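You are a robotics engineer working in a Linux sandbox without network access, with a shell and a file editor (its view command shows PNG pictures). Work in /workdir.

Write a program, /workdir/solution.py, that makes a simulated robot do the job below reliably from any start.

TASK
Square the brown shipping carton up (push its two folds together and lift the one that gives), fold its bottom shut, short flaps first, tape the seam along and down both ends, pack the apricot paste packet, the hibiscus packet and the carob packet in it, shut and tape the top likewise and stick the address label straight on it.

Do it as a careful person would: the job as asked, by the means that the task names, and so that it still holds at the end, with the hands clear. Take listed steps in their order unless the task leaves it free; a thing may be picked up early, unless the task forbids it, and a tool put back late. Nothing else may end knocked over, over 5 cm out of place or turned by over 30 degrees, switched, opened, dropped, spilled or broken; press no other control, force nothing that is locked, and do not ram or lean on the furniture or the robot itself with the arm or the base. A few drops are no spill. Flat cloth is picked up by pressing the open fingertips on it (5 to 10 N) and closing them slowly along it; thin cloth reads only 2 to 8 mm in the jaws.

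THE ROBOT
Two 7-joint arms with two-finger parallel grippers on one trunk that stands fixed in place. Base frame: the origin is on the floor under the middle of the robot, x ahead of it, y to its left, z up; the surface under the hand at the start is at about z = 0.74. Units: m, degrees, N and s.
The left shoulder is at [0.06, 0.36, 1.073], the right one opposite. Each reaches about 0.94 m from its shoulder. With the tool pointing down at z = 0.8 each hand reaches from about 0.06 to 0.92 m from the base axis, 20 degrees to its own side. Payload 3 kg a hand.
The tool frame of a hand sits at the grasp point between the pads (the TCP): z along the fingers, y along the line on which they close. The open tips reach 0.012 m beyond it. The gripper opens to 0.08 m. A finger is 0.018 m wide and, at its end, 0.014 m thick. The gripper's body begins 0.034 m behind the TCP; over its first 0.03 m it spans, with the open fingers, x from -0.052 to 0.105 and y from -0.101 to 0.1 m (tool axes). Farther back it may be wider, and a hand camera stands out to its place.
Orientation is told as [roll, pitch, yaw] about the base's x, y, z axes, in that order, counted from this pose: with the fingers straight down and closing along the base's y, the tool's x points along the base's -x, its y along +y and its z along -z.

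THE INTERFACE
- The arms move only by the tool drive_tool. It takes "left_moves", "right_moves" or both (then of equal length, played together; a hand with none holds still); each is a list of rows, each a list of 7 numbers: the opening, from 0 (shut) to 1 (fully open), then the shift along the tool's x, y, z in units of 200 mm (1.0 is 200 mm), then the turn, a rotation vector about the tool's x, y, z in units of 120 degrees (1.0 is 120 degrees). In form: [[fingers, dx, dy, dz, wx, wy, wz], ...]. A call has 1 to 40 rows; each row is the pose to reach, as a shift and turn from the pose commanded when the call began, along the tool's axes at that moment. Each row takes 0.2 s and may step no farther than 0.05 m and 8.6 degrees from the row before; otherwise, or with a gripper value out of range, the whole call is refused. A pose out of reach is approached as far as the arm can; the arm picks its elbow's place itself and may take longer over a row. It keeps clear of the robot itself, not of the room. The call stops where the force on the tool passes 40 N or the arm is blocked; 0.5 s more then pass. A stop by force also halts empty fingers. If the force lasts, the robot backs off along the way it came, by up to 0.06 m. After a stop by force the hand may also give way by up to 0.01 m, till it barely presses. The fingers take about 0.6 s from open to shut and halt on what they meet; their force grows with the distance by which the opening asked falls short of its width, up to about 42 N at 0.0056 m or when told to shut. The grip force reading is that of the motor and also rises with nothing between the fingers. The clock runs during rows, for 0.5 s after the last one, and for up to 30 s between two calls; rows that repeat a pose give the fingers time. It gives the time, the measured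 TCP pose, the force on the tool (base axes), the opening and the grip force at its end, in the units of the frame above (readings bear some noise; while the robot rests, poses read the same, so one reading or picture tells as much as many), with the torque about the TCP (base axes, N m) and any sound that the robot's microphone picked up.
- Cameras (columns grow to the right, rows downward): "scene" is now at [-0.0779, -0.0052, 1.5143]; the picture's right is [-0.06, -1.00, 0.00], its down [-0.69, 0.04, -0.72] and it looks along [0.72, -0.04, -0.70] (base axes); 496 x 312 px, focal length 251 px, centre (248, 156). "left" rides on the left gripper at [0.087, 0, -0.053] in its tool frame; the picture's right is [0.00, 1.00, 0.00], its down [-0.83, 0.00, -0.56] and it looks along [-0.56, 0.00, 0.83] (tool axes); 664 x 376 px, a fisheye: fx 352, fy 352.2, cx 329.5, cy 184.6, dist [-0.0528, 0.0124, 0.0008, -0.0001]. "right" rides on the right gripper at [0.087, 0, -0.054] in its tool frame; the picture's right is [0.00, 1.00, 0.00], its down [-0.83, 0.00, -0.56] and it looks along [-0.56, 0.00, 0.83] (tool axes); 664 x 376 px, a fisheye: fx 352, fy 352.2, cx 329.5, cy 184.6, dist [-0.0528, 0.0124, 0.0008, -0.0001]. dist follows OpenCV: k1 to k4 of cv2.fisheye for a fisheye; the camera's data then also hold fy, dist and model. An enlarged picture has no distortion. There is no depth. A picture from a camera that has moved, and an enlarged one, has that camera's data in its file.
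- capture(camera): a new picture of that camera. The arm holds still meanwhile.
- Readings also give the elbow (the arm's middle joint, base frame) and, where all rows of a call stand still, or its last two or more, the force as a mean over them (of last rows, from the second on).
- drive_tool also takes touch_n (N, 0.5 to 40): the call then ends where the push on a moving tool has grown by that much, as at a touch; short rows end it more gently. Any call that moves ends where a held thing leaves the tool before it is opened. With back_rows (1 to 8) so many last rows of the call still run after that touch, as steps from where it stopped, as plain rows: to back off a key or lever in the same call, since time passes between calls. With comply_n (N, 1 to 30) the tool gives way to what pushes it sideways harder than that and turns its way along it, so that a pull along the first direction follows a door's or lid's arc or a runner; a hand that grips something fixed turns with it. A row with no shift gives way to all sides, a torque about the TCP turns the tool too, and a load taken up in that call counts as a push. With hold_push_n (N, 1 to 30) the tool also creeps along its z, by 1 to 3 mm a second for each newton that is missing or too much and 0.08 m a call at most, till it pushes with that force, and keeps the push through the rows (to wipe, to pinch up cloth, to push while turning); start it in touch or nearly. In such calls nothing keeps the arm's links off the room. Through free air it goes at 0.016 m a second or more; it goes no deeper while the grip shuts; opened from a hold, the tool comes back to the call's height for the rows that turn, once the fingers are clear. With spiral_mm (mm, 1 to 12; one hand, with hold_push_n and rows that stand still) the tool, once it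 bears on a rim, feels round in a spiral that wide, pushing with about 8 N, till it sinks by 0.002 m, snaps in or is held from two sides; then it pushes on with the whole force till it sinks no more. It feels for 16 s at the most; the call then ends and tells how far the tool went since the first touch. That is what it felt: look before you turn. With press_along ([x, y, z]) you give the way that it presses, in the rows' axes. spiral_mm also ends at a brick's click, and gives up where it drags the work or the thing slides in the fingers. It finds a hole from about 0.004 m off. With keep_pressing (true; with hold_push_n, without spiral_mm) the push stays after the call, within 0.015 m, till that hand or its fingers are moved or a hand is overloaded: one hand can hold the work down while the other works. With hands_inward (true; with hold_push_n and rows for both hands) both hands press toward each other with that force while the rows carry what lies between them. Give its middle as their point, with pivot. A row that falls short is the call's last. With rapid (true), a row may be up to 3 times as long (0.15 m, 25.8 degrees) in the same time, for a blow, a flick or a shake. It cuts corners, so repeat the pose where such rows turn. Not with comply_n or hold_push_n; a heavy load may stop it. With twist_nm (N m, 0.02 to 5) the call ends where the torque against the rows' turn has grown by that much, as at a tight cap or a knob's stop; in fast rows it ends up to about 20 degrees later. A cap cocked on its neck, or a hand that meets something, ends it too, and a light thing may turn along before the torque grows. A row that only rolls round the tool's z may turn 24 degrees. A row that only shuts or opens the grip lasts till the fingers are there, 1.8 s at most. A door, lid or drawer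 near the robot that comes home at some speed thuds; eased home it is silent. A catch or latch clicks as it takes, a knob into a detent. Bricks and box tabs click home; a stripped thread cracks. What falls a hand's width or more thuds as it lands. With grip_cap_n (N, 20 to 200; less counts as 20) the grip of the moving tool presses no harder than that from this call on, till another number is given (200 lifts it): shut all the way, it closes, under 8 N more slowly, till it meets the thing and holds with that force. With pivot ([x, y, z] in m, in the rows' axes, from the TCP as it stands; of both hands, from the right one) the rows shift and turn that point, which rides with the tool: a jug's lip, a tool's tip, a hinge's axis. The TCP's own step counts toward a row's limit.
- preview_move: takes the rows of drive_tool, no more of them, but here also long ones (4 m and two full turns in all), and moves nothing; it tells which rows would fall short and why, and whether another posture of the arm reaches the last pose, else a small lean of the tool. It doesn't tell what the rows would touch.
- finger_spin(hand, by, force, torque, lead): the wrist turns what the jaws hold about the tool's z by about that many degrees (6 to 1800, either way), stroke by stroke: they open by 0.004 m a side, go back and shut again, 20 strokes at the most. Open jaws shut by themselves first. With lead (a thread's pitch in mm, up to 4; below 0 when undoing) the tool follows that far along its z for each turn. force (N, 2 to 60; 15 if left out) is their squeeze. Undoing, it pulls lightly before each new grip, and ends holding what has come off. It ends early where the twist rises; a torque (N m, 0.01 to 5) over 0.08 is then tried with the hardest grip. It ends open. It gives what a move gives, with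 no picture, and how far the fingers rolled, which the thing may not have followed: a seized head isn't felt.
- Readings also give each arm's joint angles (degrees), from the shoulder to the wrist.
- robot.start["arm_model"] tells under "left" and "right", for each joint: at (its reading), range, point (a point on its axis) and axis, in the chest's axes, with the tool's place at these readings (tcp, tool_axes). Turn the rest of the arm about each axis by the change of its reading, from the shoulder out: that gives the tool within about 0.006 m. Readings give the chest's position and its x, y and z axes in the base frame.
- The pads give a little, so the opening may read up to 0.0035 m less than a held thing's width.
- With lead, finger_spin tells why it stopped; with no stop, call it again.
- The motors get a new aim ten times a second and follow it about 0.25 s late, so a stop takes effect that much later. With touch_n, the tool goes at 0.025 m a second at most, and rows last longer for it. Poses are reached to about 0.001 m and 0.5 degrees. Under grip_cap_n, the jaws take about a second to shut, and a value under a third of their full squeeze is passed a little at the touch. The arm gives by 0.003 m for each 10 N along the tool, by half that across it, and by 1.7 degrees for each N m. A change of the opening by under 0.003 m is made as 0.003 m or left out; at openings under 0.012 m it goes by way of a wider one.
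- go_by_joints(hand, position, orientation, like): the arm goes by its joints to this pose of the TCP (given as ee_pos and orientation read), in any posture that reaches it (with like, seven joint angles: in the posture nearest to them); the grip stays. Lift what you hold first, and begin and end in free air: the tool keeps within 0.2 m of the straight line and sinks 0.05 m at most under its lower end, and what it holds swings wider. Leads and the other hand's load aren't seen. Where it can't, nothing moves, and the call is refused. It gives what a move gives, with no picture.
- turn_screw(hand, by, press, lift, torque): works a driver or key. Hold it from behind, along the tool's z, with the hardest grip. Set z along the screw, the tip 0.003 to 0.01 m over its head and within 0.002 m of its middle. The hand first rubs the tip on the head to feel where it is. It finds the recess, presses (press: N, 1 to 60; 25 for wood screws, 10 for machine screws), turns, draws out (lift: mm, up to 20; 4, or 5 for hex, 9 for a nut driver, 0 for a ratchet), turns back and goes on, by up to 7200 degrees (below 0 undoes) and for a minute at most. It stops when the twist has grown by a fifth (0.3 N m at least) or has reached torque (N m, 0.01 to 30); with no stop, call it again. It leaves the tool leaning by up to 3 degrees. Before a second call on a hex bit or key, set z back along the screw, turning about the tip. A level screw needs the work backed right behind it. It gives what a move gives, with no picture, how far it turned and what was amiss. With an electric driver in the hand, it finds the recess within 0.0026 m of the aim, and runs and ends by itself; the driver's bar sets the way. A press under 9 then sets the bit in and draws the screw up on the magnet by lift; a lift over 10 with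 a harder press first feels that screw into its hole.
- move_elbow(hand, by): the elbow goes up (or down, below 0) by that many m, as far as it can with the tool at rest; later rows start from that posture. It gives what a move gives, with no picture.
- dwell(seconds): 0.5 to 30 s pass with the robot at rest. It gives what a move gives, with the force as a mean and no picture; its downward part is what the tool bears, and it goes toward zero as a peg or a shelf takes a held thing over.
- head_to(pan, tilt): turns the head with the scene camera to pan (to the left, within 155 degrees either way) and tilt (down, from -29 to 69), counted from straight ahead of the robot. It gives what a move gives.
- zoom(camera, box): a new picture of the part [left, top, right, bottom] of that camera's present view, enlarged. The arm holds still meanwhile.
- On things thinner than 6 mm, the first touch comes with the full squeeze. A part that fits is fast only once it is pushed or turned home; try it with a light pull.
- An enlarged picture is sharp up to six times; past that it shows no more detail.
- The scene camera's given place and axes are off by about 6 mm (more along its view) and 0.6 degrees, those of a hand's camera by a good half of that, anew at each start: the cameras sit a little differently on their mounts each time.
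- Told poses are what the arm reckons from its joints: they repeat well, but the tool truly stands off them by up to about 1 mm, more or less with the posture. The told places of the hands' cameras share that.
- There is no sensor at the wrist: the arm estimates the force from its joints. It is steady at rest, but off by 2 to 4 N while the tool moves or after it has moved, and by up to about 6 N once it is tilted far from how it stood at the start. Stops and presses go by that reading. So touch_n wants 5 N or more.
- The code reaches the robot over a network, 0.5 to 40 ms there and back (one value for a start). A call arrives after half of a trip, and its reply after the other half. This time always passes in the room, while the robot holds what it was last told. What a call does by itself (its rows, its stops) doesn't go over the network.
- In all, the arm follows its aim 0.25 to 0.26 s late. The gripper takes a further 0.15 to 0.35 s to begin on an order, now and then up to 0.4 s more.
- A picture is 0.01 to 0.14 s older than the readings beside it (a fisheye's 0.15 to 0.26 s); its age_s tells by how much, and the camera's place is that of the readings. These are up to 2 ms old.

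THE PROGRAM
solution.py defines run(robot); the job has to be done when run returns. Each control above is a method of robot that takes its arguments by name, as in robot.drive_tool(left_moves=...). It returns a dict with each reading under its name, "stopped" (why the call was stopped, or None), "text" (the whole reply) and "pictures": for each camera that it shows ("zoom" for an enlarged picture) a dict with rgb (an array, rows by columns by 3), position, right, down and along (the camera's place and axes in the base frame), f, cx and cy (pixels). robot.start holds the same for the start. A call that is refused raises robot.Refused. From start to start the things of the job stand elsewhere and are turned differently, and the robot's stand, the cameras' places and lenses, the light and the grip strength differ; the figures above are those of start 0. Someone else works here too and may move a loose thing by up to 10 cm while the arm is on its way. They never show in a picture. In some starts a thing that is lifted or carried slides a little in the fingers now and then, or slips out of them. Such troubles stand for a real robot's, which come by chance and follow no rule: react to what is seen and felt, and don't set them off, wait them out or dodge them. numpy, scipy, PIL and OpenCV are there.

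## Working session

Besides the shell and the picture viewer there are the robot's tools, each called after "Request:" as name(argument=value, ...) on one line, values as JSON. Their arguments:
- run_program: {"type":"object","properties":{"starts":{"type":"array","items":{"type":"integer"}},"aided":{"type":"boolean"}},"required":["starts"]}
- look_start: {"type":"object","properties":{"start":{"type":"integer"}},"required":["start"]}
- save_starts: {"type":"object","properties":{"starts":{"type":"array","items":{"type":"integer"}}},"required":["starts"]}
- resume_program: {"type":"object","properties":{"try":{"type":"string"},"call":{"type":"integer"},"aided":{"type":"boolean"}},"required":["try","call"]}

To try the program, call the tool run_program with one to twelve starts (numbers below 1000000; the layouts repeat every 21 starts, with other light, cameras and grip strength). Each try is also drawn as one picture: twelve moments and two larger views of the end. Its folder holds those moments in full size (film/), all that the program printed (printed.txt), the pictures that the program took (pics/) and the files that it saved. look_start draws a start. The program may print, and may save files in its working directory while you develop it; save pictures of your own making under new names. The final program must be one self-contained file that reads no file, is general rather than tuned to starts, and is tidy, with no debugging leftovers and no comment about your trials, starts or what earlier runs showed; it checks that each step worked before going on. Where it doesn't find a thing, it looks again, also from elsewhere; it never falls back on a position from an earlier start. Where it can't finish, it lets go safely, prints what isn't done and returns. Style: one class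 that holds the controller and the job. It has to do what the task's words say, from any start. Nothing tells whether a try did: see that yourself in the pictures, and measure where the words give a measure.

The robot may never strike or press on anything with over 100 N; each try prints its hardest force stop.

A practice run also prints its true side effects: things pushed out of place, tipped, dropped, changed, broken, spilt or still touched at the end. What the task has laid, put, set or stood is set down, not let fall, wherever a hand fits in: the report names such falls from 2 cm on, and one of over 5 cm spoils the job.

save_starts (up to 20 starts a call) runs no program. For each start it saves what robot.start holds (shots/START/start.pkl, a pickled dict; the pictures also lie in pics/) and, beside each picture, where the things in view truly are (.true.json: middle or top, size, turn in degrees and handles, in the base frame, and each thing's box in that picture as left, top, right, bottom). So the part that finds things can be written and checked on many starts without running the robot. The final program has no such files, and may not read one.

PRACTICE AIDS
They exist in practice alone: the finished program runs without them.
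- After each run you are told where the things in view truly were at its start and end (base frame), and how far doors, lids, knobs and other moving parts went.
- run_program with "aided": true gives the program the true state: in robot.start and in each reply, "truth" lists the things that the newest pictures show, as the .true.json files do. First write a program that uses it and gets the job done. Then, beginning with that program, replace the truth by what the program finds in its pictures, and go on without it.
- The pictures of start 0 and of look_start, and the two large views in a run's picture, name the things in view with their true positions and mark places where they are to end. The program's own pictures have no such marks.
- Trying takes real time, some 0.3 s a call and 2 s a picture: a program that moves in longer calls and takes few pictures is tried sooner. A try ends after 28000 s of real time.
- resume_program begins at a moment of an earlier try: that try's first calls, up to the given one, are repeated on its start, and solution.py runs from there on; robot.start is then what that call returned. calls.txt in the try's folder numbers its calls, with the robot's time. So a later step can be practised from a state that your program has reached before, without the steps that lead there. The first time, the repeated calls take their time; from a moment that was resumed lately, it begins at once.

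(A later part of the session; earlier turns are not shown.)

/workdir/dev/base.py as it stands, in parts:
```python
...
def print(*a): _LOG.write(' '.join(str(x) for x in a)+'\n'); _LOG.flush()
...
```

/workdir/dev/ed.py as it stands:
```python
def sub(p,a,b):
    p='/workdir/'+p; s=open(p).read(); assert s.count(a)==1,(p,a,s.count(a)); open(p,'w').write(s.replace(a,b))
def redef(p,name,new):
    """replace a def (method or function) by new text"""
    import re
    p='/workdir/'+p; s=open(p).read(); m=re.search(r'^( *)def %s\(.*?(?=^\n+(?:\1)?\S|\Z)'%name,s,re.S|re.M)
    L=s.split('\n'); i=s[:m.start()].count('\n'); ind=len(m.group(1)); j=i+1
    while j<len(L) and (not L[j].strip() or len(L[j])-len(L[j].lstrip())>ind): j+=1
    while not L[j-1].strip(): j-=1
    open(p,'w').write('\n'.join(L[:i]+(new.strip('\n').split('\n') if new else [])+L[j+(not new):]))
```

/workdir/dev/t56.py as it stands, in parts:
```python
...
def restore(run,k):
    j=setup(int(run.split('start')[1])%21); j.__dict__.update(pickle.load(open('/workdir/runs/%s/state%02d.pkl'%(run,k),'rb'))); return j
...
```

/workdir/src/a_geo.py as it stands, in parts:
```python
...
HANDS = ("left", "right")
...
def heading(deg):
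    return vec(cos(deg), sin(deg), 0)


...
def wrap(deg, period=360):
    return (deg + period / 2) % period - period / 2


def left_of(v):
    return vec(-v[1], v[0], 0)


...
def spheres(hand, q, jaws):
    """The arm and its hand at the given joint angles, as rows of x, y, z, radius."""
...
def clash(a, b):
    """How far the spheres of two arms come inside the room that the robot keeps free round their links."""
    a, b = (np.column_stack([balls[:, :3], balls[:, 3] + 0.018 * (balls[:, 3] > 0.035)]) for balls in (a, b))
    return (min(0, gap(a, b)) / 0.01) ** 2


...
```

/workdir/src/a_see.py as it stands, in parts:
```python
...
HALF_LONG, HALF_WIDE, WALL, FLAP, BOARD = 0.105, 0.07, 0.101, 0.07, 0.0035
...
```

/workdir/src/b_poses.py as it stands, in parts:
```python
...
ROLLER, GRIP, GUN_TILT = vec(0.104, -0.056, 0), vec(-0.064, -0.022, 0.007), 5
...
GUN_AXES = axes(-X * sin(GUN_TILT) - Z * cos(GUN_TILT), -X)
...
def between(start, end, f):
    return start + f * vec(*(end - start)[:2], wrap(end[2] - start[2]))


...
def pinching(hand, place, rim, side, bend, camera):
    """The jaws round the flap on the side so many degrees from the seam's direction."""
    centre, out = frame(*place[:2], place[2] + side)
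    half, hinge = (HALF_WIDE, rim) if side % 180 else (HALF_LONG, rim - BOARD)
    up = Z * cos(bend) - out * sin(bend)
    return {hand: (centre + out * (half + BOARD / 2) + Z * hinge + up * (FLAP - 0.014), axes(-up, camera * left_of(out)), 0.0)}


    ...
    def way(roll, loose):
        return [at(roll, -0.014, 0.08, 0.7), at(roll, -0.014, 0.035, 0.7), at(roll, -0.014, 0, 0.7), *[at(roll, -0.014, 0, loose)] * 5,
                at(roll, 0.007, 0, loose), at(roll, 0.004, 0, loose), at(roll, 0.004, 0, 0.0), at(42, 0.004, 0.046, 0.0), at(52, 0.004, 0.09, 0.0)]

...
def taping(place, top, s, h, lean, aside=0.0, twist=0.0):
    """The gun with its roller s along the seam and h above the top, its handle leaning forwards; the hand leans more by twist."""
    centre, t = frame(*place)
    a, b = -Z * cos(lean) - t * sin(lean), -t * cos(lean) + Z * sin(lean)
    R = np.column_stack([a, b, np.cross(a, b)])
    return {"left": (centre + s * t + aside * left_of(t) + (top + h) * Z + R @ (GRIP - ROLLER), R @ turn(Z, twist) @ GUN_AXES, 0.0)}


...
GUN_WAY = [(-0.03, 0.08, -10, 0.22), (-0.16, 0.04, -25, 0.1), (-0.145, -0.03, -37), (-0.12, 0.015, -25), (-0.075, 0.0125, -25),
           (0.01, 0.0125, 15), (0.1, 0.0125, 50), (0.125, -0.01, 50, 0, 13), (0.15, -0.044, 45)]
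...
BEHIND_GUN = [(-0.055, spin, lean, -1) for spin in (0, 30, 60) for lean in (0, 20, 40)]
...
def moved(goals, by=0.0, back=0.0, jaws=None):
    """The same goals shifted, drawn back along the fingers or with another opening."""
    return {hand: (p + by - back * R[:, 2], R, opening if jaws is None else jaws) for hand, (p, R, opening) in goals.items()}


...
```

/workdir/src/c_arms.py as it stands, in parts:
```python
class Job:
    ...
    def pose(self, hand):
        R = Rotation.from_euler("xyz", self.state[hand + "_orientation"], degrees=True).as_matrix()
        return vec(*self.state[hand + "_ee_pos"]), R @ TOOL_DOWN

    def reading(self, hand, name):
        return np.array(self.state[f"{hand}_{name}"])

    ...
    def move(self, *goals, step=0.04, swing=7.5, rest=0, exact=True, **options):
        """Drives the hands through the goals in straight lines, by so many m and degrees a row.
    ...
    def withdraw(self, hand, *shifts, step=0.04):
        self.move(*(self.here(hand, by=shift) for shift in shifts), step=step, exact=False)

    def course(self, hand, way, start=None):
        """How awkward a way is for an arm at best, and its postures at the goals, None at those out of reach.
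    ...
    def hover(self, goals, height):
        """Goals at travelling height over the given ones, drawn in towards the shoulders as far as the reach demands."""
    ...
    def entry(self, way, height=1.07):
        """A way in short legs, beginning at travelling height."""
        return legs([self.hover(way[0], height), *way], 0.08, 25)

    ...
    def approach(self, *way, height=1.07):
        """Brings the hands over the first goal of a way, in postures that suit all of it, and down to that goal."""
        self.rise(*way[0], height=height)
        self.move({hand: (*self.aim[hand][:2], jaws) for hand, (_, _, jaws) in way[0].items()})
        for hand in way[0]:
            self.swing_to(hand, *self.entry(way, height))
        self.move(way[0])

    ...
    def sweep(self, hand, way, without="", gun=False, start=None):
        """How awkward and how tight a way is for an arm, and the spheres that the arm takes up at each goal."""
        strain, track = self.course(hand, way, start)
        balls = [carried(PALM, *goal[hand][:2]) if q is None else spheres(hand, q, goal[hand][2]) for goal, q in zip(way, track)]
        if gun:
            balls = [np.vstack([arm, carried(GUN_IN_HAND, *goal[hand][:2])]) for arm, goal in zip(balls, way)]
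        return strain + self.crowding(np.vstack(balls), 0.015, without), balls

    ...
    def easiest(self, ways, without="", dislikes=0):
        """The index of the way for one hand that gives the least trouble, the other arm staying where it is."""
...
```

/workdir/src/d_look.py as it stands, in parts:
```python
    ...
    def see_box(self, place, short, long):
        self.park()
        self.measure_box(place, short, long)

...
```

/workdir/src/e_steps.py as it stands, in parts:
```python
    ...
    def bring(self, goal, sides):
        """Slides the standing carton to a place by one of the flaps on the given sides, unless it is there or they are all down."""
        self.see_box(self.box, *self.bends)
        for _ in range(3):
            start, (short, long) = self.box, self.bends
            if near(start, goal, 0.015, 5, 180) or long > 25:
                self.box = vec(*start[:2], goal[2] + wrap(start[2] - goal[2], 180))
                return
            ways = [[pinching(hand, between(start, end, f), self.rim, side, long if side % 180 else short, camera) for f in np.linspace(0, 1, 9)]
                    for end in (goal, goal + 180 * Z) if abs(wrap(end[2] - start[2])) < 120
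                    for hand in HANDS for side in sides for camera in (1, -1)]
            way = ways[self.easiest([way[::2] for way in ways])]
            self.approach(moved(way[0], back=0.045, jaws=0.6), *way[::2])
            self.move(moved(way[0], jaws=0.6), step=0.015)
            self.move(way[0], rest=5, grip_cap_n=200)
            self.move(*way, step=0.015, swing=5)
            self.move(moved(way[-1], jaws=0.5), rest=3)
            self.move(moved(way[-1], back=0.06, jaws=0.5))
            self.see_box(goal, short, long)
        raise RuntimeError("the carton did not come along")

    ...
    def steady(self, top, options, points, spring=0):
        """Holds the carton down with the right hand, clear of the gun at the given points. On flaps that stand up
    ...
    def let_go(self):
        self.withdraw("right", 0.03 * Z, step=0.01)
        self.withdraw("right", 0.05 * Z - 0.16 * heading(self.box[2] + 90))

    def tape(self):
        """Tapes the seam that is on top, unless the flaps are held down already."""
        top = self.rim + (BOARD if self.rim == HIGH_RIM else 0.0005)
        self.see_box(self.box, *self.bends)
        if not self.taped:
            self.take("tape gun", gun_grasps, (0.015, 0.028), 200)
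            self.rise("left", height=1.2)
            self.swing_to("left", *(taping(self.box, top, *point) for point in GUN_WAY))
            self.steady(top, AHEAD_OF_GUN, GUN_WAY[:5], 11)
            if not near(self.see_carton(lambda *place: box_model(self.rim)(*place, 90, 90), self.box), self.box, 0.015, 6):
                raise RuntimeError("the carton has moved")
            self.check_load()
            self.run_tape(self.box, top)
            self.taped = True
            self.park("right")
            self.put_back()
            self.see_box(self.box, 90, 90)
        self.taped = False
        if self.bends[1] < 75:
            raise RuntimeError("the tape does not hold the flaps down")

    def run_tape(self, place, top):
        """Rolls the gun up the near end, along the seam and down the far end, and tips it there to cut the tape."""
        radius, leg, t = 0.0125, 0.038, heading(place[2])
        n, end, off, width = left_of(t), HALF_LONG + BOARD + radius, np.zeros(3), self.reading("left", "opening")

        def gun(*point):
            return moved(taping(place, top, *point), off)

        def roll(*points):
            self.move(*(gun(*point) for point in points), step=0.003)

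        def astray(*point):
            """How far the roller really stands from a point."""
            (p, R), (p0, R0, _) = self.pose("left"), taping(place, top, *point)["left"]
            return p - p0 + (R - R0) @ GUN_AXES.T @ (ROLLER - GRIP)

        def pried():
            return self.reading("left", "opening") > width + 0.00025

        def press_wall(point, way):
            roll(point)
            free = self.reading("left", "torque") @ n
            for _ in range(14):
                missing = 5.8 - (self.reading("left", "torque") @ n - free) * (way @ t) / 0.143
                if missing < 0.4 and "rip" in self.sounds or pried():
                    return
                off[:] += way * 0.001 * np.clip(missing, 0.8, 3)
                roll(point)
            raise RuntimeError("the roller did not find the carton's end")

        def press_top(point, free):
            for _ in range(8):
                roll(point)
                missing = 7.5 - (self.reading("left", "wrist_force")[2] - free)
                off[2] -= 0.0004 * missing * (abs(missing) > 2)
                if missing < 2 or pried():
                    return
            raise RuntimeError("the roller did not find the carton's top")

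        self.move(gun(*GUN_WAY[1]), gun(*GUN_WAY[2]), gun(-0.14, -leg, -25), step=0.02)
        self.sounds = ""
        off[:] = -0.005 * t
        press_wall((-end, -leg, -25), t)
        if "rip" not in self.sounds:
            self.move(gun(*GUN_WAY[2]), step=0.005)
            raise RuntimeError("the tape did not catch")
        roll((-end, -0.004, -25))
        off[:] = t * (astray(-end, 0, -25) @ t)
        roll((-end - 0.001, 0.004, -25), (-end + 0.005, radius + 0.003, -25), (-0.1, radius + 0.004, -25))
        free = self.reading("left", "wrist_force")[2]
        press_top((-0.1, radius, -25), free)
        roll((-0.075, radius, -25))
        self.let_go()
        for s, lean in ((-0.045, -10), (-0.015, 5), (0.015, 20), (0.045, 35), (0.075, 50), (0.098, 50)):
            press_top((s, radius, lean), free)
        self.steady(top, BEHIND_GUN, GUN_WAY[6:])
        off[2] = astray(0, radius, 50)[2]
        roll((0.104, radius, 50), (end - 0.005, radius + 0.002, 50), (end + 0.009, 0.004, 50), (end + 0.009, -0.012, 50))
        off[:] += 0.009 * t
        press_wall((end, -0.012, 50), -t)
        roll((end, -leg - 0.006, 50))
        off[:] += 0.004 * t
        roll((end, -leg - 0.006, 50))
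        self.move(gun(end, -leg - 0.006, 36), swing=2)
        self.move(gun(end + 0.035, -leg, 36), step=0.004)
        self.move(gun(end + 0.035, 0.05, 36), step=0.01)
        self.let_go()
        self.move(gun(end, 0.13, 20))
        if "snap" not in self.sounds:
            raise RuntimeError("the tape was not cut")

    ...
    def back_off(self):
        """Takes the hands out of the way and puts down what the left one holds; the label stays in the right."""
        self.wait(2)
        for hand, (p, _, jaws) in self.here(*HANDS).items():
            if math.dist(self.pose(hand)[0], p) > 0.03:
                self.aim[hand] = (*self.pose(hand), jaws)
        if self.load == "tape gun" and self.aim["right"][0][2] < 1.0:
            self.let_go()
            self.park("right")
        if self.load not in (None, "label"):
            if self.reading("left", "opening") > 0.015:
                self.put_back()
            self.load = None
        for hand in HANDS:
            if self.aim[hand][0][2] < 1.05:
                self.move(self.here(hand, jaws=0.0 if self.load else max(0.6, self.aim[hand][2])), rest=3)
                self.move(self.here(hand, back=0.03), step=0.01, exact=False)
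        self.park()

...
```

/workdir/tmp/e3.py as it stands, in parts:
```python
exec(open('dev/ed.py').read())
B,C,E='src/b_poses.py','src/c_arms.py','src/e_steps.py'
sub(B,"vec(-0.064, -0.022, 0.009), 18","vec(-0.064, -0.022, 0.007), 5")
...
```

```bash
cd /workdir && cp -r src old/src_084 && python3 - <<'P'
exec(open('dev/ed.py').read())
redef('src/e_steps.py','run_tape','''
    def run_tape(self, place, top):
        """Rolls the gun up the near end, along the seam and down the far end, and tips it there to cut the tape."""
        radius, leg, t = 0.0125, 0.038, heading(place[2])
        n, end, off, width = left_of(t), HALF_LONG + BOARD + radius, np.zeros(3), self.reading("left", "opening")

        def gun(*point):
            return moved(taping(place, top, *point), off)

        def roll(*points):
            self.move(*(gun(*point) for point in points), step=0.003, exact=False)

        def astray(*point):
            """How far the roller really stands from a point."""
            (p, R), (p0, R0, _) = self.pose("left"), taping(place, top, *point)["left"]
            return p - p0 + (R - R0) @ GUN_AXES.T @ (ROLLER - GRIP)

        def pried():
            return self.reading("left", "opening") > width + 0.00025

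        def tape_wall(s, begin, finish, lean):
            """Presses the roller on an end and rolls it along, telling whether the tape ran.
            The push prises a weak grip open, and the hand then leans on, so that the gun need not."""
            roll((s, begin, lean))
            side, lever = np.sign(s), gun(s, 0, lean)["left"][0][2] - off[2] - top
            free, twist, self.sounds = self.reading("left", "torque") @ n, 0, ""
            for _ in range(16):
                force = side * (free - self.reading("left", "torque") @ n) / lever
                if force > (5.4 if "rip" in self.sounds else 7.8) or abs(twist) >= (9 if "rip" in self.sounds else 12):
                    break
                if pried():
                    twist += 3 * side
                else:
                    off[:] -= side * t * 0.001 * np.clip(5.8 - force, 0.8, 3)
                roll((s, begin, lean, 0, twist))
            roll((s, finish, lean, 0, twist), (s, finish, lean))
            return "rip" in self.sounds

        def press_top(point, free):
            for _ in range(8):
                roll(point)
                missing = 7.5 - (self.reading("left", "wrist_force")[2] - free)
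                off[2] -= 0.0004 * missing * (abs(missing) > 2)
                if missing < (4 if pried() else 2):
                    return
            raise RuntimeError("the roller did not find the carton's top")

        self.move(gun(*GUN_WAY[1]), gun(*GUN_WAY[2]), gun(-0.14, -leg, -37), step=0.02)
        off[:] = -0.005 * t
        if not tape_wall(-end, -leg, -0.004, -37):
            self.move(gun(*GUN_WAY[2]), step=0.005)
            raise RuntimeError("the tape did not catch")
        off[:] = t * (astray(-end, 0, -37) @ t)
        roll((-end - 0.001, 0.004, -34), (-end + 0.005, radius + 0.003, -29), (-0.1, radius + 0.004, -25))
        free = self.reading("left", "wrist_force")[2]
        press_top((-0.1, radius, -25), free)
        roll((-0.075, radius, -25))
        self.let_go()
        for s, lean in ((-0.045, -10), (-0.015, 5), (0.015, 20), (0.045, 35), (0.075, 50), (0.098, 50)):
            press_top((s, radius, lean), free)
        self.steady(top, BEHIND_GUN, GUN_WAY[6:])
        off[2] = astray(0, radius, 50)[2]
        roll((0.104, radius, 50), (end - 0.005, radius + 0.002, 50), (end + 0.009, 0.004, 50), (end + 0.009, -0.012, 50))
        off[:] += 0.009 * t
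        stuck = tape_wall(end, -0.012, -leg - 0.006, 50)
        off[:] += 0.004 * t
        roll((end, -leg - 0.006, 50))
        self.move(gun(end, -leg - 0.006, 36), swing=2, exact=False)
        self.move(gun(end + 0.035, -leg, 36), step=0.004, exact=False)
        self.move(gun(end + 0.035, 0.05, 36), step=0.01, exact=False)
        self.let_go()
        self.move(gun(end, 0.13, 20))
        if not stuck or "snap" not in self.sounds:
            raise RuntimeError("the tape was not cut" if stuck else "the tape did not stick to the far end")
''')
sub('src/e_steps.py','''        if self.load == "tape gun" and self.aim["right"][0][2] < 1.0:
            self.let_go()''','''        if self.load == "tape gun" and self.aim["right"][0][2] < 1.0:
            self.withdraw("right", 0.04 * Z, step=0.01)
            self.let_go()''')
sub('src/e_steps.py','''            way = ways[self.easiest([way[::2] for way in ways])]
            self.approach(moved(way[0], back=0.045, jaws=0.6), *way[::2])
''','''            ways = [[moved(way[0], back=0.045, jaws=0.6), *way, moved(way[-1], back=0.06, jaws=0.5)] for way in ways]
            before, *way, after = ways[self.easiest([[way[0], *way[1::2], way[-1], self.hover(way[-1], 1.07)] for way in ways])]
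            self.approach(before, *way[::2], after)
''')
sub('src/e_steps.py','''            self.move(moved(way[-1], back=0.06, jaws=0.5))
            self.see_box(goal, short, long)''','''            self.move(after, exact=False)
            self.see_box(goal, short, long)''')
P
grep -n "bring" runs/082_start10/log.txt runs/082_start14/log.txt | grep -v " zo \| ca " | cut -c1-260 | sed 's/ T\[[^]]*\]//' | tail -60; grep -h "FAILED" runs/082_start1[048]/log.txt | cut -c1-250
```

```text
runs/082_start10/log.txt:326:#259 t544 work.attempt.open_short_flaps.bring.see_box.park.rise dr | R[679 -43 1070] F[1 0 -0] o40.2 q[30 25 -5 84 7 68 21] || bbf=90 btf=-48 fbf=90 ftf=-49 lbf=90 lw=87 rw=87 C[747 -136 792] y-90 t90
runs/082_start10/log.txt:327:#260 t545 work.attempt.open_short_flaps.bring.see_box.park.swing_to go | R[623 -326 1126] F[-0 -1 0] o40.2 q[16 0 -14 110 3 68 1] || bbf=90 btf=-48 fbf=90 ftf=-49 rbf=90 rw=87 C[747 -136 792] y-90 t90
runs/082_start10/log.txt:328:#261 t547 work.attempt.open_short_flaps.bring.see_box.park.swing_to go | R[456 -503 1122] F[0 -0 1] o40.2 q[-12 -24 -7 136 -3 68 -18] ||  C[747 -136 792] y-90 t90
runs/082_start10/log.txt:418:#339 t676 work.attempt.fold_short_flaps.bring.see_box.park.rise dr | L[680 -81 1070] F[-4 -2 -1] o61.0 q[42 43 2 58 -34 82 -136] || bbf=90 btf=-48 fbf=90 ftf=-49 lbf=90 ltf=-50 lw=87 rtf=-49 rw=87 C[746 -137 792]
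runs/082_start10/log.txt:419:#340 t678 work.attempt.fold_short_flaps.bring.see_box.park.swing_to go | L[644 179 1139] F[-2 -5 -2] o61.0 q[23 9 -1 97 -16 75 -68] || btf=-48 ftf=-49 ltf=-50 lw=87 rtf=-49 C[746 -137 792] y-92 t90
runs/082_start10/log.txt:420:#341 t680 work.attempt.fold_short_flaps.bring.see_box.park.swing_to go | L[480 360 1123] F[-1 -2 -0] o61.0 q[-1 -25 1 136 0 68 0] || rtf=-49 C[746 -137 792] y-92 t90
runs/082_start10/log.txt:439:#356 t718 work.attempt.fold_long_flaps.bring.approach dr | R[454 -504 1122] F[1 -0 1] o48.0 q[-12 -25 -7 136 -3 68 -18] ||  C[746 -136 792] y-92 t90
runs/082_start10/log.txt:440:#357 t720 work.attempt.fold_long_flaps.bring.approach.swing_to go | R[556 -391 1116] F[-1 -2 -0] o48.0 q[4 -20 -1 141 -45 44 -92] || btf=-48 ftf=-49 ltf=85 rtf=85 rw=87 C[746 -136 792] y-92 t90
runs/082_start10/log.txt:441:#358 t723 work.attempt.fold_long_flaps.bring.approach.swing_to go | R[522 -131 1070] F[2 -2 0] o48.0 q[20 -15 5 145 -87 20 -165] || bbf=90 btf=-48 fbf=90 ftf=-49 lbf=90 ltf=85 lw=87 rtf=85 rw=87 C[746 -136 792] y
runs/082_start10/log.txt:442:#359 t724 work.attempt.fold_long_flaps.bring.approach dr | R[522 -131 906] F[2 -2 0] o48.0 q[21 7 8 142 -124 29 -124] || bbf=90 btf=-48 fbf=90 ftf=-49 lbf=90 ltf=85 lw=87 rtf=85 rw=87 C[746 -136 792] y-92 t90
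runs/082_start10/log.txt:443:#360 t726 work.attempt.fold_long_flaps.bring dr | R[558 -132 878] F[-1 -1 0] o48.0 q[19 15 7 135 -128 30 -121] || bbf=90 btf=-48 fbf=90 ftf=-49 lbf=90 ltf=85 lw=87 rtf=85 rw=87 C[746 -136 792] y-92 t90
runs/082_start10/log.txt:444:#361 t728 work.attempt.fold_long_flaps.bring dr | R[558 -132 878] F[-1 -2 -1] o3.0 q[19 15 7 136 -128 30 -121] || bbf=90 btf=-52 fbf=90 ftf=-49 lbf=90 ltf=85 lw=87 rtf=85 rw=87 C[746 -136 792] y-92 t90
runs/082_start10/log.txt:445:#362 t732 work.attempt.fold_long_flaps.bring dr | R[638 78 879] F[-4 -2 -2] o3.0 q[43 65 12 50 -55 97 -143] || bbf=90 btf=-52 fbf=90 lbf=90 ltf=85 lw=87 rtf=85 rw=87 C[716 -94 792] y-157 t90
runs/082_start10/log.txt:446:#363 t734 work.attempt.fold_long_flaps.bring dr | R[640 78 879] F[-2 -2 -3] o40.2 q[43 66 12 49 -56 97 -142] || bbf=90 btf=-48 fbf=90 lbf=90 ltf=85 lw=87 rtf=85 rw=87 C[716 -94 792] y-157 t90
runs/082_start10/log.txt:447:#364 t736 work.attempt.fold_long_flaps.bring dr | R[623 115 911] F[-1 -1 -1] o40.2 q[51 76 7 27 -52 105 -151] || bbf=90 btf=-48 fbf=90 lbf=90 ltf=85 lw=87 rtf=85 rw=87 C[716 -94 792] y-157 t90
runs/082_start10/log.txt:449:#365 t737 work.attempt.fold_long_flaps.bring.see_box.park.rise dr | R[613 107 960] F[-1 -3 -0] o40.2 q[47 62 13 44 -54 105 -147] || bbf=90 btf=-48 ftf=-49 lbf=90 ltf=85 lw=87 rtf=85 rw=87 C[716 -94 792] y-157 t9
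runs/082_start10/log.txt:451:#366 t737 work.attempt.fold_long_flaps.bring.see_box.park.rise.withdraw dr | R[613 107 960] F[-1 -3 -1] o40.2 q[47 62 12 44 -54 105 -147] || bbf=90 btf=-48 ftf=-49 lbf=90 ltf=85 lw=87 rtf=85 rw=87 C[716 -94 792]
runs/082_start10/log.txt:453:#367 t738 work.attempt.fold_long_flaps.bring.see_box.park.rise dr | R[613 107 960] F[-1 -3 -1] o40.2 q[47 62 12 44 -54 105 -147] || bbf=90 btf=-48 ftf=-49 lbf=90 ltf=85 lw=87 rtf=85 rw=87 C[716 -94 792] y-157 t9
runs/082_start10/log.txt:455:FAILED 15 RuntimeError('the right hand fell short of its goal') | move:663 < rise:725 < park:761 < see_box:996 < bring:1163 < fold_long_flaps:1203 < f:1585
runs/082_start10/log.txt:479:#380 t753 work.attempt.fold_long_flaps.bring.see_box.park.rise dr | R[613 107 960] F[-1 -3 -0] o48.2 q[47 62 12 44 -54 105 -147] || bbf=90 btf=-48 ftf=-49 lbf=90 ltf=85 lw=87 rtf=85 rw=87 C[716 -94 792] y-157 t9
runs/082_start10/log.txt:481:#381 t753 work.attempt.fold_long_flaps.bring.see_box.park.rise.withdraw dr | R[613 107 960] F[-1 -3 -1] o48.2 q[47 62 12 44 -54 105 -147] || bbf=90 btf=-48 ftf=-49 lbf=90 ltf=85 lw=87 rtf=85 rw=87 C[716 -94 792]
runs/082_start10/log.txt:483:#382 t754 work.attempt.fold_long_flaps.bring.see_box.park.rise dr | R[613 107 960] F[-1 -3 -0] o48.2 q[47 62 12 44 -54 105 -147] || bbf=90 btf=-48 ftf=-49 lbf=90 ltf=85 lw=87 rtf=85 rw=87 C[716 -94 792] y-157 t9
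runs/082_start10/log.txt:485:FAILED 15 RuntimeError('the right hand fell short of its goal') | move:663 < rise:725 < park:761 < see_box:996 < bring:1147 < fold_long_flaps:1203 < f:1585
runs/082_start10/log.txt:509:#395 t768 work.attempt.fold_long_flaps.bring.see_box.park.rise dr | R[613 107 960] F[-1 -3 -0] o48.2 q[47 62 12 44 -54 105 -147] || bbf=90 btf=-48 ftf=-49 lbf=90 ltf=85 lw=87 rtf=85 rw=87 C[716 -94 792] y-157 t9
runs/082_start10/log.txt:511:#396 t769 work.attempt.fold_long_flaps.bring.see_box.park.rise.withdraw dr | R[613 107 960] F[-1 -3 -0] o48.2 q[47 62 12 44 -54 105 -147] || bbf=90 btf=-48 ftf=-49 lbf=90 ltf=85 lw=87 rtf=85 rw=87 C[716 -94 792]
runs/082_start10/log.txt:513:#397 t770 work.attempt.fold_long_flaps.bring.see_box.park.rise dr | R[613 107 960] F[-1 -3 -0] o48.2 q[47 62 12 44 -54 105 -147] || bbf=90 btf=-48 ftf=-49 lbf=90 ltf=85 lw=87 rtf=85 rw=87 C[716 -94 792] y-157 t9
runs/082_start10/log.txt:515:FAILED 15 RuntimeError('the right hand fell short of its goal') | move:663 < rise:725 < park:761 < see_box:996 < bring:1147 < fold_long_flaps:1203 < f:1585
runs/082_start14/log.txt:136:#96 t219 work.attempt.fold_long_flaps.bring.approach dr | L[466 469 1123] F[-0 0 0] o47.9 q[-15 -24 -0 136 -0 68 -15] ||  C[608 51 861] y-88 t90
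runs/082_start14/log.txt:137:#97 t221 work.attempt.fold_long_flaps.bring.approach.swing_to go | L[609 50 1070] F[-0 2 -0] o47.9 q[30 14 -0 101 -0 65 -60] || lbf=88 lw=89 rbf=88 rw=89 C[608 51 861] y-88 t90
runs/082_start14/log.txt:138:#98 t222 work.attempt.fold_long_flaps.bring.approach dr | L[608 51 1012] F[-1 -0 1] o47.9 q[30 16 -0 106 -0 57 -60] || lbf=88 lw=89 rbf=88 rw=89 C[608 51 861] y-88 t90
runs/082_start14/log.txt:139:#99 t224 work.attempt.fold_long_flaps.bring dr | L[608 50 967] F[1 0 1] o47.9 q[29 20 0 108 -1 51 -60] || lbf=88 lw=89 rbf=88 rw=89 C[608 51 861] y-88 t90
runs/082_start14/log.txt:140:#100 t226 work.attempt.fold_long_flaps.bring dr | L[609 50 967] F[1 -0 1] o3.2 q[29 20 0 108 -1 51 -60] || lbf=88 lw=88 rbf=88 rw=88 C[610 51 861] y-89 t90
runs/082_start14/log.txt:141:#101 t230 work.attempt.fold_long_flaps.bring dr | L[662 58 967] F[-2 1 1] o3.2 q[18 28 10 96 -5 56 -126] || lbf=88 lw=88 rbf=88 rw=88 C[662 59 862] y-155 t90
runs/082_start14/log.txt:142:#102 t232 work.attempt.fold_long_flaps.bring dr | L[662 59 967] F[-1 0 0] o40.3 q[18 28 10 96 -4 56 -126] || lbf=88 lw=88 rbf=88 rw=88 C[662 58 861] y-155 t90
runs/082_start14/log.txt:143:#103 t232 work.attempt.fold_long_flaps.bring dr | L[662 59 1027] F[1 -0 1] o40.3 q[17 24 11 93 -4 63 -127] || lbf=88 lw=88 rbf=88 rw=88 C[662 58 861] y-155 t90
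runs/082_start14/log.txt:144:#104 t234 work.attempt.fold_long_flaps.bring.see_box.park.rise dr | L[662 60 1070] F[0 1 -1] o40.3 q[17 22 11 89 -4 68 -127] || lbf=88 lw=88 rbf=88 rw=88 C[662 58 861] y-155 t90
runs/082_start14/log.txt:145:#105 t237 work.attempt.fold_long_flaps.bring.see_box.park.swing_to go | L[466 468 1123] F[0 0 -0] o40.3 q[-14 -24 -1 136 -0 68 -14] ||  C[662 58 861] y-155 t90
runs/082_start14/log.txt:317:#251 t522 work.attempt.open_short_flaps.bring.approach dr | L[466 468 1123] F[0 0 1] o47.5 q[-14 -24 -0 136 -0 68 -15] ||  C[677 123 792] y-1 t90
runs/082_start14/log.txt:318:#252 t524 work.attempt.open_short_flaps.bring.approach.swing_to go | L[578 51 1069] F[-1 0 -0] o47.5 q[19 12 12 103 -0 69 -60] || bbf=90 btf=-50 fbf=90 ftf=-50 lbf=90 lw=87 rw=87 C[677 123 792] y-1 t90
runs/082_start14/log.txt:319:#253 t526 work.attempt.open_short_flaps.bring.approach dr | L[578 53 942] F[-0 -0 1] o47.5 q[19 20 12 112 -3 52 -59] || bbf=90 btf=-50 fbf=90 ftf=-50 lbf=90 lw=87 rw=87 C[677 123 792] y-1 t90
runs/082_start14/log.txt:320:#254 t527 work.attempt.open_short_flaps.bring dr | L[575 53 897] F[1 -0 0] o47.5 q[20 24 11 114 -4 46 -58] || bbf=90 btf=-50 fbf=90 ftf=-50 lbf=90 lw=87 rbf=90 C[677 123 792] y-1 t90
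runs/082_start14/log.txt:321:#255 t529 work.attempt.open_short_flaps.bring dr | L[575 53 897] F[0 -0 -0] o3.2 q[20 24 11 114 -4 46 -58] || bbf=90 btf=-49 fbf=90 ftf=-50 lbf=90 ltf=3 lw=87 rbf=90 C[680 117 792] y-4 t90
runs/082_start14/log.txt:322:#256 t535 work.attempt.open_short_flaps.bring dr | L[678 154 898] F[-0 1 1] o3.2 q[3 31 18 102 -17 50 -150] || bbf=90 btf=-49 fbf=90 ftf=-49 lbf=90 ltf=3 lw=87 rbf=90 C[746 53 793] y-92 t90
runs/082_start14/log.txt:323:#257 t537 work.attempt.open_short_flaps.bring dr | L[678 154 898] F[0 1 1] o40.3 q[3 31 18 102 -17 50 -149] || bbf=90 btf=-49 fbf=90 ftf=-49 lbf=90 lw=87 rbf=90 C[746 53 792] y-92 t90
runs/082_start14/log.txt:324:#258 t538 work.attempt.open_short_flaps.bring dr | L[678 150 957] F[0 0 -0] o40.3 q[2 27 20 100 -15 57 -151] || bbf=90 btf=-49 fbf=90 ftf=-49 lbf=90 lw=87 rw=87 C[746 53 792] y-92 t90
runs/082_start14/log.txt:325:#259 t539 work.attempt.open_short_flaps.bring.see_box.park.rise dr | L[678 150 1071] F[0 0 -1] o40.3 q[1 20 22 92 -12 70 -153] || bbf=90 btf=-49 fbf=90 ftf=-49 lbf=90 lw=87 rw=87 C[746 53 792] y-92 t90
runs/082_start14/log.txt:326:#260 t543 work.attempt.open_short_flaps.bring.see_box.park.swing_to go | L[466 469 1123] F[0 -0 0] o40.3 q[-16 -24 1 136 0 68 -15] ||  C[746 53 792] y-92 t90
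runs/082_start14/log.txt:415:#337 t670 work.attempt.fold_short_flaps.bring.see_box.park.rise dr | L[680 108 1069] F[1 1 0] o61.0 q[18 18 12 99 -40 62 -139] || bbf=90 btf=-49 fbf=90 ftf=-49 lbf=90 ltf=-50 lw=87 rtf=-50 rw=87 C[745 51 792] y
runs/082_start14/log.txt:416:#338 t674 work.attempt.fold_short_flaps.bring.see_box.park.swing_to go | L[466 469 1124] F[1 -1 -0] o61.0 q[-14 -24 -1 136 -1 68 -14] || ltf=-50 C[745 51 792] y-93 t90
runs/082_start14/log.txt:435:#353 t711 work.attempt.fold_long_flaps.bring.approach dr | R[473 -433 1122] F[-3 -1 -0] o48.1 q[-6 -24 -3 136 -2 68 -9] ||  C[746 51 792] y-92 t90
runs/082_start14/log.txt:436:#354 t713 work.attempt.fold_long_flaps.bring.approach.swing_to go | R[555 -330 1086] F[-1 1 1] o48.1 q[30 -14 -22 132 -22 56 -4] || btf=-49 rtf=85 rw=87 C[746 51 792] y-92 t90
runs/082_start14/log.txt:437:#355 t715 work.attempt.fold_long_flaps.bring.approach.swing_to go | R[588 -158 1070] F[-1 0 1] o48.1 q[68 -4 -41 128 -43 46 3] || bbf=90 btf=-49 fbf=90 ftf=-49 ltf=82 rbf=90 rtf=85 rw=87 C[746 51 792] y-92 t90
runs/082_start14/log.txt:438:#356 t717 work.attempt.fold_long_flaps.bring.approach.swing_to go | R[523 53 1070] F[1 0 -0] o48.1 q[105 6 -60 125 -65 33 9] || bbf=90 btf=-49 ftf=-49 lbf=90 ltf=82 lw=87 rbf=90 rtf=85 rw=87 C[746 51 792] y-92 t90
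runs/082_start14/log.txt:439:#357 t718 work.attempt.fold_long_flaps.bring.approach dr | R[524 52 909] F[0 2 -0] o48.1 q[98 34 -58 124 -72 12 34] || bbf=90 btf=-49 fbf=90 lbf=90 ltf=82 lw=87 rbf=90 rtf=85 rw=87 C[746 51 792] y-92 t90
runs/082_start14/log.txt:440:#358 t719 work.attempt.fold_long_flaps.bring dr | R[558 50 880] F[-1 3 2] o48.1 q[91 42 -55 118 -72 7 36] || bbf=90 btf=-49 fbf=90 lbf=90 ltf=82 lw=87 rbf=90 rtf=85 rw=87 C[746 51 792] y-92 t90
runs/082_start14/log.txt:441:#359 t722 work.attempt.fold_long_flaps.bring dr | R[558 50 881] F[-0 2 3] o3.2 q[91 42 -55 118 -72 7 36] || bbf=90 btf=-50 fbf=90 lbf=90 ltf=82 lw=87 rbf=90 rtf=85 rw=87 C[745 51 792] y-92 t90
runs/082_start14/log.txt:442:#360 t726 work.attempt.fold_long_flaps.bring dr | R[646 94 881] F[-2 2 3] o3.2 q[62 73 -31 41 -16 90 24] || bbf=90 btf=-50 fbf=90 lbf=90 ltf=82 lw=87 rbf=90 rtf=85 rw=87 C[733 -72 792] y-155 t90
runs/082_start14/log.txt:443:#361 t728 work.attempt.fold_long_flaps.bring dr | R[647 95 881] F[1 0 0] o40.3 q[62 73 -32 41 -16 90 25] || bbf=90 btf=-49 fbf=90 lbf=90 ltf=82 lw=87 rbf=90 rtf=85 rw=87 C[733 -72 792] y-155 t90
runs/082_start14/log.txt:444:#362 t728 work.attempt.fold_long_flaps.bring dr | R[639 111 895] F[3 -0 2] o40.3 q[59 79 -32 27 -15 98 23] || bbf=90 btf=-49 fbf=90 lbf=90 ltf=82 lw=87 rbf=90 rtf=85 rw=87 C[733 -72 792] y-155 t90
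runs/082_start14/log.txt:446:FAILED 15 RuntimeError('the right hand fell short of its goal') | move:663 < bring:1162 < fold_long_flaps:1203 < f:1585
FAILED 15 RuntimeError('the right hand fell short of its goal') | move:663 < rise:725 < park:761 < see_box:996 < bring:1163 < fold_long_flaps:1203 < f:1585
BACKOFF FAILED RuntimeError('the right hand fell short of its goal')
BACKOFF FAILED RuntimeError('the right hand fell short of its goal')
FAILED 15 RuntimeError('the right hand fell short of its goal') | move:663 < rise:725 < park:761 < see_box:996 < bring:1147 < fold_long_flaps:1203 < f:1585
BACKOFF FAILED RuntimeError('the right hand fell short of its goal')
BACKOFF FAILED RuntimeError('the right hand fell short of its goal')
FAILED 15 RuntimeError('the right hand fell short of its goal') | move:663 < rise:725 < park:761 < see_box:996 < bring:1147 < fold_long_flaps:1203 < f:1585
FAILED 15 RuntimeError('the right hand fell short of its goal') | move:663 < bring:1162 < fold_long_flaps:1203 < f:1585
FAILED 1 RuntimeError('the carton has moved') | measure_flat:1021 < measure_flat:1570 < f:1585
FAILED 1 RuntimeError('the carton has moved') | measure_flat:1021 < measure_flat:1570 < f:1585
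FAILED 1 RuntimeError('the carton has moved') | measure_flat:1021 < measure_flat:1570 < f:1585
```

```bash
cd /workdir && cat dev/t56.py | head -30; cat dev/t75.py; grep -n "def strains" -A14 src/a_geo.py; grep -n "def clash" -A8 src/a_geo.py
```

```text
exec(open('/workdir/dev/t52.py').read().split('\nif __name__')[0])
def restore(run,k):
    j=setup(int(run.split('start')[1])%21); j.__dict__.update(pickle.load(open('/workdir/runs/%s/state%02d.pkl'%(run,k),'rb'))); return j
np.set_printoptions(precision=3,suppress=True,linewidth=200)
exec(open('/workdir/dev/t56.py').read())
tilt=lambda R:math.degrees(math.acos((R@GUN_AXES.T)[2,2]))
for s in map(int,sys.argv[2:]):
    j=setup(s); j.bench=j.best_place(j.bench_cost,(90,105,75,120)); j.dock=j.best_place(j.dock_cost,(25,10,40)); f=lambda p,c:'(%.3f %.3f %.0f)'%tuple(p)+'+'.join('%.1f'%x for x in c(p))
    ways=gun_grasps(j.places['tape gun']); cs=[j.sweep('left',j.entry(w),'tape gun')[0]+0.5*k for k,w in enumerate(ways)]; w=ways[np.argmin(cs)]
    up=j.hover(w[-1],1.2); q0=j.course('left',j.entry(w)+[up])[1][-1]
    way=[taping(j.dock,HIGH_RIM+BOARD,*p) for p in GUN_WAY]; tr=j.course('left',way)[1]
    print(s,'D',f(j.dock,j.dock_cost),'from',np.round(q0).astype(int),'to',np.round(tr[0]).astype(int),'near',np.round(tr[2]).astype(int))
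    print('   joints: tilt',[round(tilt(forward('left',q0+(tr[0]-q0)*f)[1])) for f in np.linspace(0,1,9)])
    L=legs([up,way[0]],0.05,12); c,t2=j.course('left',L,q0); print('   straight: cost %.1f tilt'%c,[round(tilt(g['left'][1])) for g in L[::2]],'end',t2[-1] is not None and np.round(t2[-1]).astype(int),'min q6',min(round(q[5]) for q in t2 if q is not None),flush=True)
142:def strains(q, tilt):
143-    """How awkward postures are: elbow swung out, joints near their ends, arm stretched, wrist straight or folded right back."""
144-    room = np.minimum(q - JOINT_LOW, JOINT_HIGH - q)
145-    return ((tilt / 45) ** 2 + np.clip(1 - room / vec(20, 20, 20, 25, 20, 20, 25), 0, 1) ** 2 @ vec(2, 2, 2, 7, 2, 2, 2)
146-            + np.clip(1 - q[:, 5] / 25, 0, 2) ** 2 + (np.maximum(q[:, 5] - 135, 0) / 8) ** 2 + (q[:, 0] / 150) ** 2 + (q[:, 2] / 90) ** 2)
147-
148-
149-def spheres(hand, q, jaws):
150-    """The arm and its hand at the given joint angles, as rows of x, y, z, radius."""
151-    upper, lower, bow, elbow, wrist = links(q)
152-    inner = -bow[:, 1]
153-    arm = np.vstack([beads(SHOULDER["left"], elbow, 4, 0.07), beads(elbow - 0.06 * upper[:, 1], elbow + 0.06 * upper[:, 1], 2, 0.057),
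154-                     beads(elbow, wrist - 0.24 * lower[:, 2], 3, 0.06), beads(wrist, wrist + 0.08 * inner, 2, 0.052),
155-                     beads(wrist - 0.18 * lower[:, 2] + 0.05 * inner, wrist - 0.05 * lower[:, 2] + 0.09 * inner, 3, 0.037)])
156-    return np.vstack([arm * (*MIRROR[hand], 1), carried(np.vstack([PALM, fingers(jaws)]), *forward(hand, q))])
167:def clash(a, b):
168-    """How far the spheres of two arms come inside the room that the robot keeps free round their links."""
169-    a, b = (np.column_stack([balls[:, :3], balls[:, 3] + 0.018 * (balls[:, 3] > 0.035)]) for balls in (a, b))
170-    return (min(0, gap(a, b)) / 0.01) ** 2
171-
172-
173-def clearances(balls, blocks):
174-    """The least distance of spheres from each block: rows of x, y, yaw, middle and half sizes, as for block()."""
175-    dx, dy, up = balls[:, :1] - blocks[:, 0], balls[:, 1:2] - blocks[:, 1], balls[:, 2:3] - TABLE + 0 * blocks[:, 0]
```

```bash
cd /workdir && cat dev/t52.py | head -30; cat > dev/t76.py <<'P'
exec(open('/workdir/dev/t56.py').read())
for run in sys.argv[2:]:
    j=restore(run,15); j.state=dict(j.state)
    for h in HANDS: j.state[h+'_joint angles']=j.course(h,[j.parks])[1][0]
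    start,(short,long),goal=j.box,j.bends,j.dock; print(run,start,j.bends,goal)
    for end in (goal,goal+180*Z):
      if abs(wrap(end[2]-start[2]))<120:
        for hand in HANDS:
          for side in (90,270):
            for camera in (1,-1):
                w=[pinching(hand,between(start,end,f),j.rim,side,long,camera) for f in np.linspace(0,1,9)]
                w=[moved(w[0],back=0.045,jaws=0.6),*w,moved(w[-1],back=0.06,jaws=0.5)]; w=[w[0],*w[1::2],w[-1],j.hover(w[-1],1.07)]
                other=(set(HANDS)-{hand}).pop(); e=j.entry(w); s,b=j.sweep(hand,e); c,tr=j.course(hand,e)
                print(' ',round(wrap(end[2]-start[2])),hand,side,camera,'strain %.1f sweep %.1f clash %.1f'%(c,s,clash(np.vstack(b),spheres(other,j.reading(other,'joint angles'),1.0))),[None if q is None else np.round(q).astype(int).tolist() for q in (tr[3],tr[-4])] if c<25 else '')
P
python3 dev/t76.py x 082_start10 082_start14 082_start8 082_start5
```

```text
exec(open('/workdir/dev/t50.py').read().split('\nif __name__')[0])
def room(j,way):
    o=[]
    for h in way[0]:
        c,tr=j.course(h,[g for g in way if h in g]); best=(9,)
        for k,(g,q) in enumerate(zip([g for g in way if h in g],tr)):
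            b=spheres(h,q,g[h][2]) if q is not None else carried(PALM,*g[h][:2])
            for n,p in j.places.items():
                for part in BULK.get(n,()): best=min(best,(clearances(b,vec(*p,*part)[None])[0],n[:5],k))
        o.append('%s %.1f %.0fmm %s@%d'%(h[0],c,1000*best[0],*best[1:]))
    return ' | '.join(o)
if __name__=='__main__':
  for s,B,Q in((9,vec(.695,.021,90),vec(.662,-.041,-119)),(2,vec(.673,-.032,103),vec(.649,-.086,-120))):
    j=setup(s); j.bench=B
    for name,shape,st in(('boxup',BOX_UP,B),('tube',TUBE_UP,vec(*Q[:2],Q[2]+180))):
        for tilt in(35,42,50): print(s,name,tilt,room(j,[tumbling(st,B,shape,tilt,f,0.015) for f in(0,.25,.5,.75,1)]))
    print('fold',room(j,[folding(Q,-1,0,-.014),folding(Q,-1,60,0)]))
082_start10 [ 0.674 -0.135 88.369] [ 92.95  -51.435] [ 0.685 -0.028 23.343]
  -65 left 90 1 strain 8.5 sweep 8.5 clash 0.0 [[121, 82, -73, 113, 72, 21, 111], [92, 97, -85, 125, 150, 98, -6]]
  -65 left 90 -1 strain 8.4 sweep 8.4 clash 0.0 [[121, 82, -73, 113, 72, 21, -69], [92, 97, -85, 125, 150, 98, -186]]
  -65 left 270 1 strain 85.5 sweep 96.5 clash 0.0 
  -65 left 270 -1 strain 85.5 sweep 96.5 clash 0.0 
  -65 right 90 1 strain 60.4 sweep 60.4 clash 19.4 
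  -65 right 90 -1 strain 60.4 sweep 60.4 clash 19.4 
  -65 right 270 1 strain 75.7 sweep 86.7 clash 0.0 
  -65 right 270 -1 strain 75.2 sweep 86.2 clash 0.0 
  115 left 90 1 strain 82.0 sweep 82.0 clash 0.0 
  115 left 90 -1 strain 82.0 sweep 82.0 clash 0.0 
  115 left 270 1 strain 85.5 sweep 96.5 clash 0.0 
  115 left 270 -1 strain 86.2 sweep 155.0 clash 0.0 
  115 right 90 1 strain 30.5 sweep 30.5 clash 0.0 
  115 right 90 -1 strain 5.8 sweep 5.8 clash 0.0 [[110, 50, -69, 131, 158, 2, -3], [45, 79, -74, 71, 111, 116, -42]]
  115 right 270 1 strain 75.2 sweep 86.2 clash 19.4 
  115 right 270 -1 strain 75.2 sweep 86.2 clash 19.4 
082_start14 [ 0.672  0.048 88.562] [ 88.816 -50.058] [ 0.692 -0.008 24.194]
  -64 left 90 1 strain 6.6 sweep 6.6 clash 0.0 [[107, 48, -62, 121, 151, -6, 3], [77, 50, -65, 120, 117, 67, -30]]
  -64 left 90 -1 strain 6.8 sweep 6.8 clash 0.0 [[108, 49, -61, 121, 146, -5, -171], [81, 58, -70, 121, 122, 73, -207]]
  -64 left 270 1 strain 80.9 sweep 83.9 clash 0.0 
  -64 left 270 -1 strain 80.9 sweep 83.9 clash 0.0 
  -64 right 90 1 strain 61.9 sweep 61.9 clash 0.0 
  -64 right 90 -1 strain 61.9 sweep 61.9 clash 0.0 
  -64 right 270 1 strain 80.6 sweep 83.6 clash 0.0 
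  -64 right 270 -1 strain 80.3 sweep 83.3 clash 0.0 
  116 left 90 1 strain 81.2 sweep 81.2 clash 0.0 
  116 left 90 -1 strain 81.2 sweep 81.2 clash 0.0 
  116 left 270 1 strain 77.4 sweep 80.4 clash 0.0 
  116 left 270 -1 strain 77.7 sweep 80.6 clash 0.0 
  116 right 90 1 strain 29.0 sweep 29.0 clash 0.0 
  116 right 90 -1 strain 28.8 sweep 28.8 clash 0.0 
  116 right 270 1 strain 80.7 sweep 83.7 clash 0.0 
  116 right 270 -1 strain 80.7 sweep 83.7 clash 0.0 
082_start8 [ 0.663 -0.123 84.706] [ 94.562 -51.891] [ 0.696 -0.006 24.812]
  -60 left 90 1 strain 7.7 sweep 7.7 clash 0.0 [[120, 71, -66, 118, 72, 9, 102], [89, 93, -84, 125, 147, 97, -9]]
  -60 left 90 -1 strain 7.7 sweep 7.7 clash 0.0 [[120, 71, -66, 118, 72, 9, -78], [89, 93, -84, 125, 147, 97, -189]]
  -60 left 270 1 strain 85.0 sweep 107.5 clash 0.0 
  -60 left 270 -1 strain 85.0 sweep 107.5 clash 0.0 
  -60 right 90 1 strain 62.2 sweep 62.2 clash 35.4 
  -60 right 90 -1 strain 62.2 sweep 62.2 clash 35.4 
  -60 right 270 1 strain 74.2 sweep 96.7 clash 0.0 
  -60 right 270 -1 strain 74.0 sweep 96.5 clash 0.0 
082_start5 [ 0.753 -0.06  90.46 ] [ 99.987 -54.665] [ 0.71   0.001 27.306]
  -63 left 90 1 strain 8.6 sweep 8.6 clash 0.0 [[108, 75, -66, 111, 76, 8, 99], [89, 94, -87, 132, 149, 104, -9]]
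  -63 left 90 -1 strain 20.0 sweep 20.0 clash 0.0 [[108, 75, -66, 111, 76, 8, -81], [89, 97, -84, 125, 154, 97, -186]]
  -63 left 270 1 strain 90.0 sweep 170.5 clash 0.0 
  -63 left 270 -1 strain 90.0 sweep 170.5 clash 0.0 
  -63 right 90 1 strain 62.8 sweep 62.8 clash 31.9 
  -63 right 90 -1 strain 62.8 sweep 62.8 clash 31.9 
  -63 right 270 1 strain 86.2 sweep 166.8 clash 0.0 
  -63 right 270 -1 strain 86.2 sweep 166.7 clash 0.0 
  117 left 90 1 strain 84.0 sweep 84.0 clash 0.0 
  117 left 90 -1 strain 84.0 sweep 84.0 clash 0.0 
  117 left 270 1 strain 90.1 sweep 170.6 clash 0.0 
  117 left 270 -1 strain 90.6 sweep 171.1 clash 0.0 
  117 right 90 1 strain 61.7 sweep 61.7 clash 0.0 
  117 right 90 -1 strain 61.4 sweep 61.4 clash 0.0 
  117 right 270 1 strain 86.2 sweep 166.7 clash 31.9 
  117 right 270 -1 strain 86.2 sweep 166.7 clash 31.9 
```

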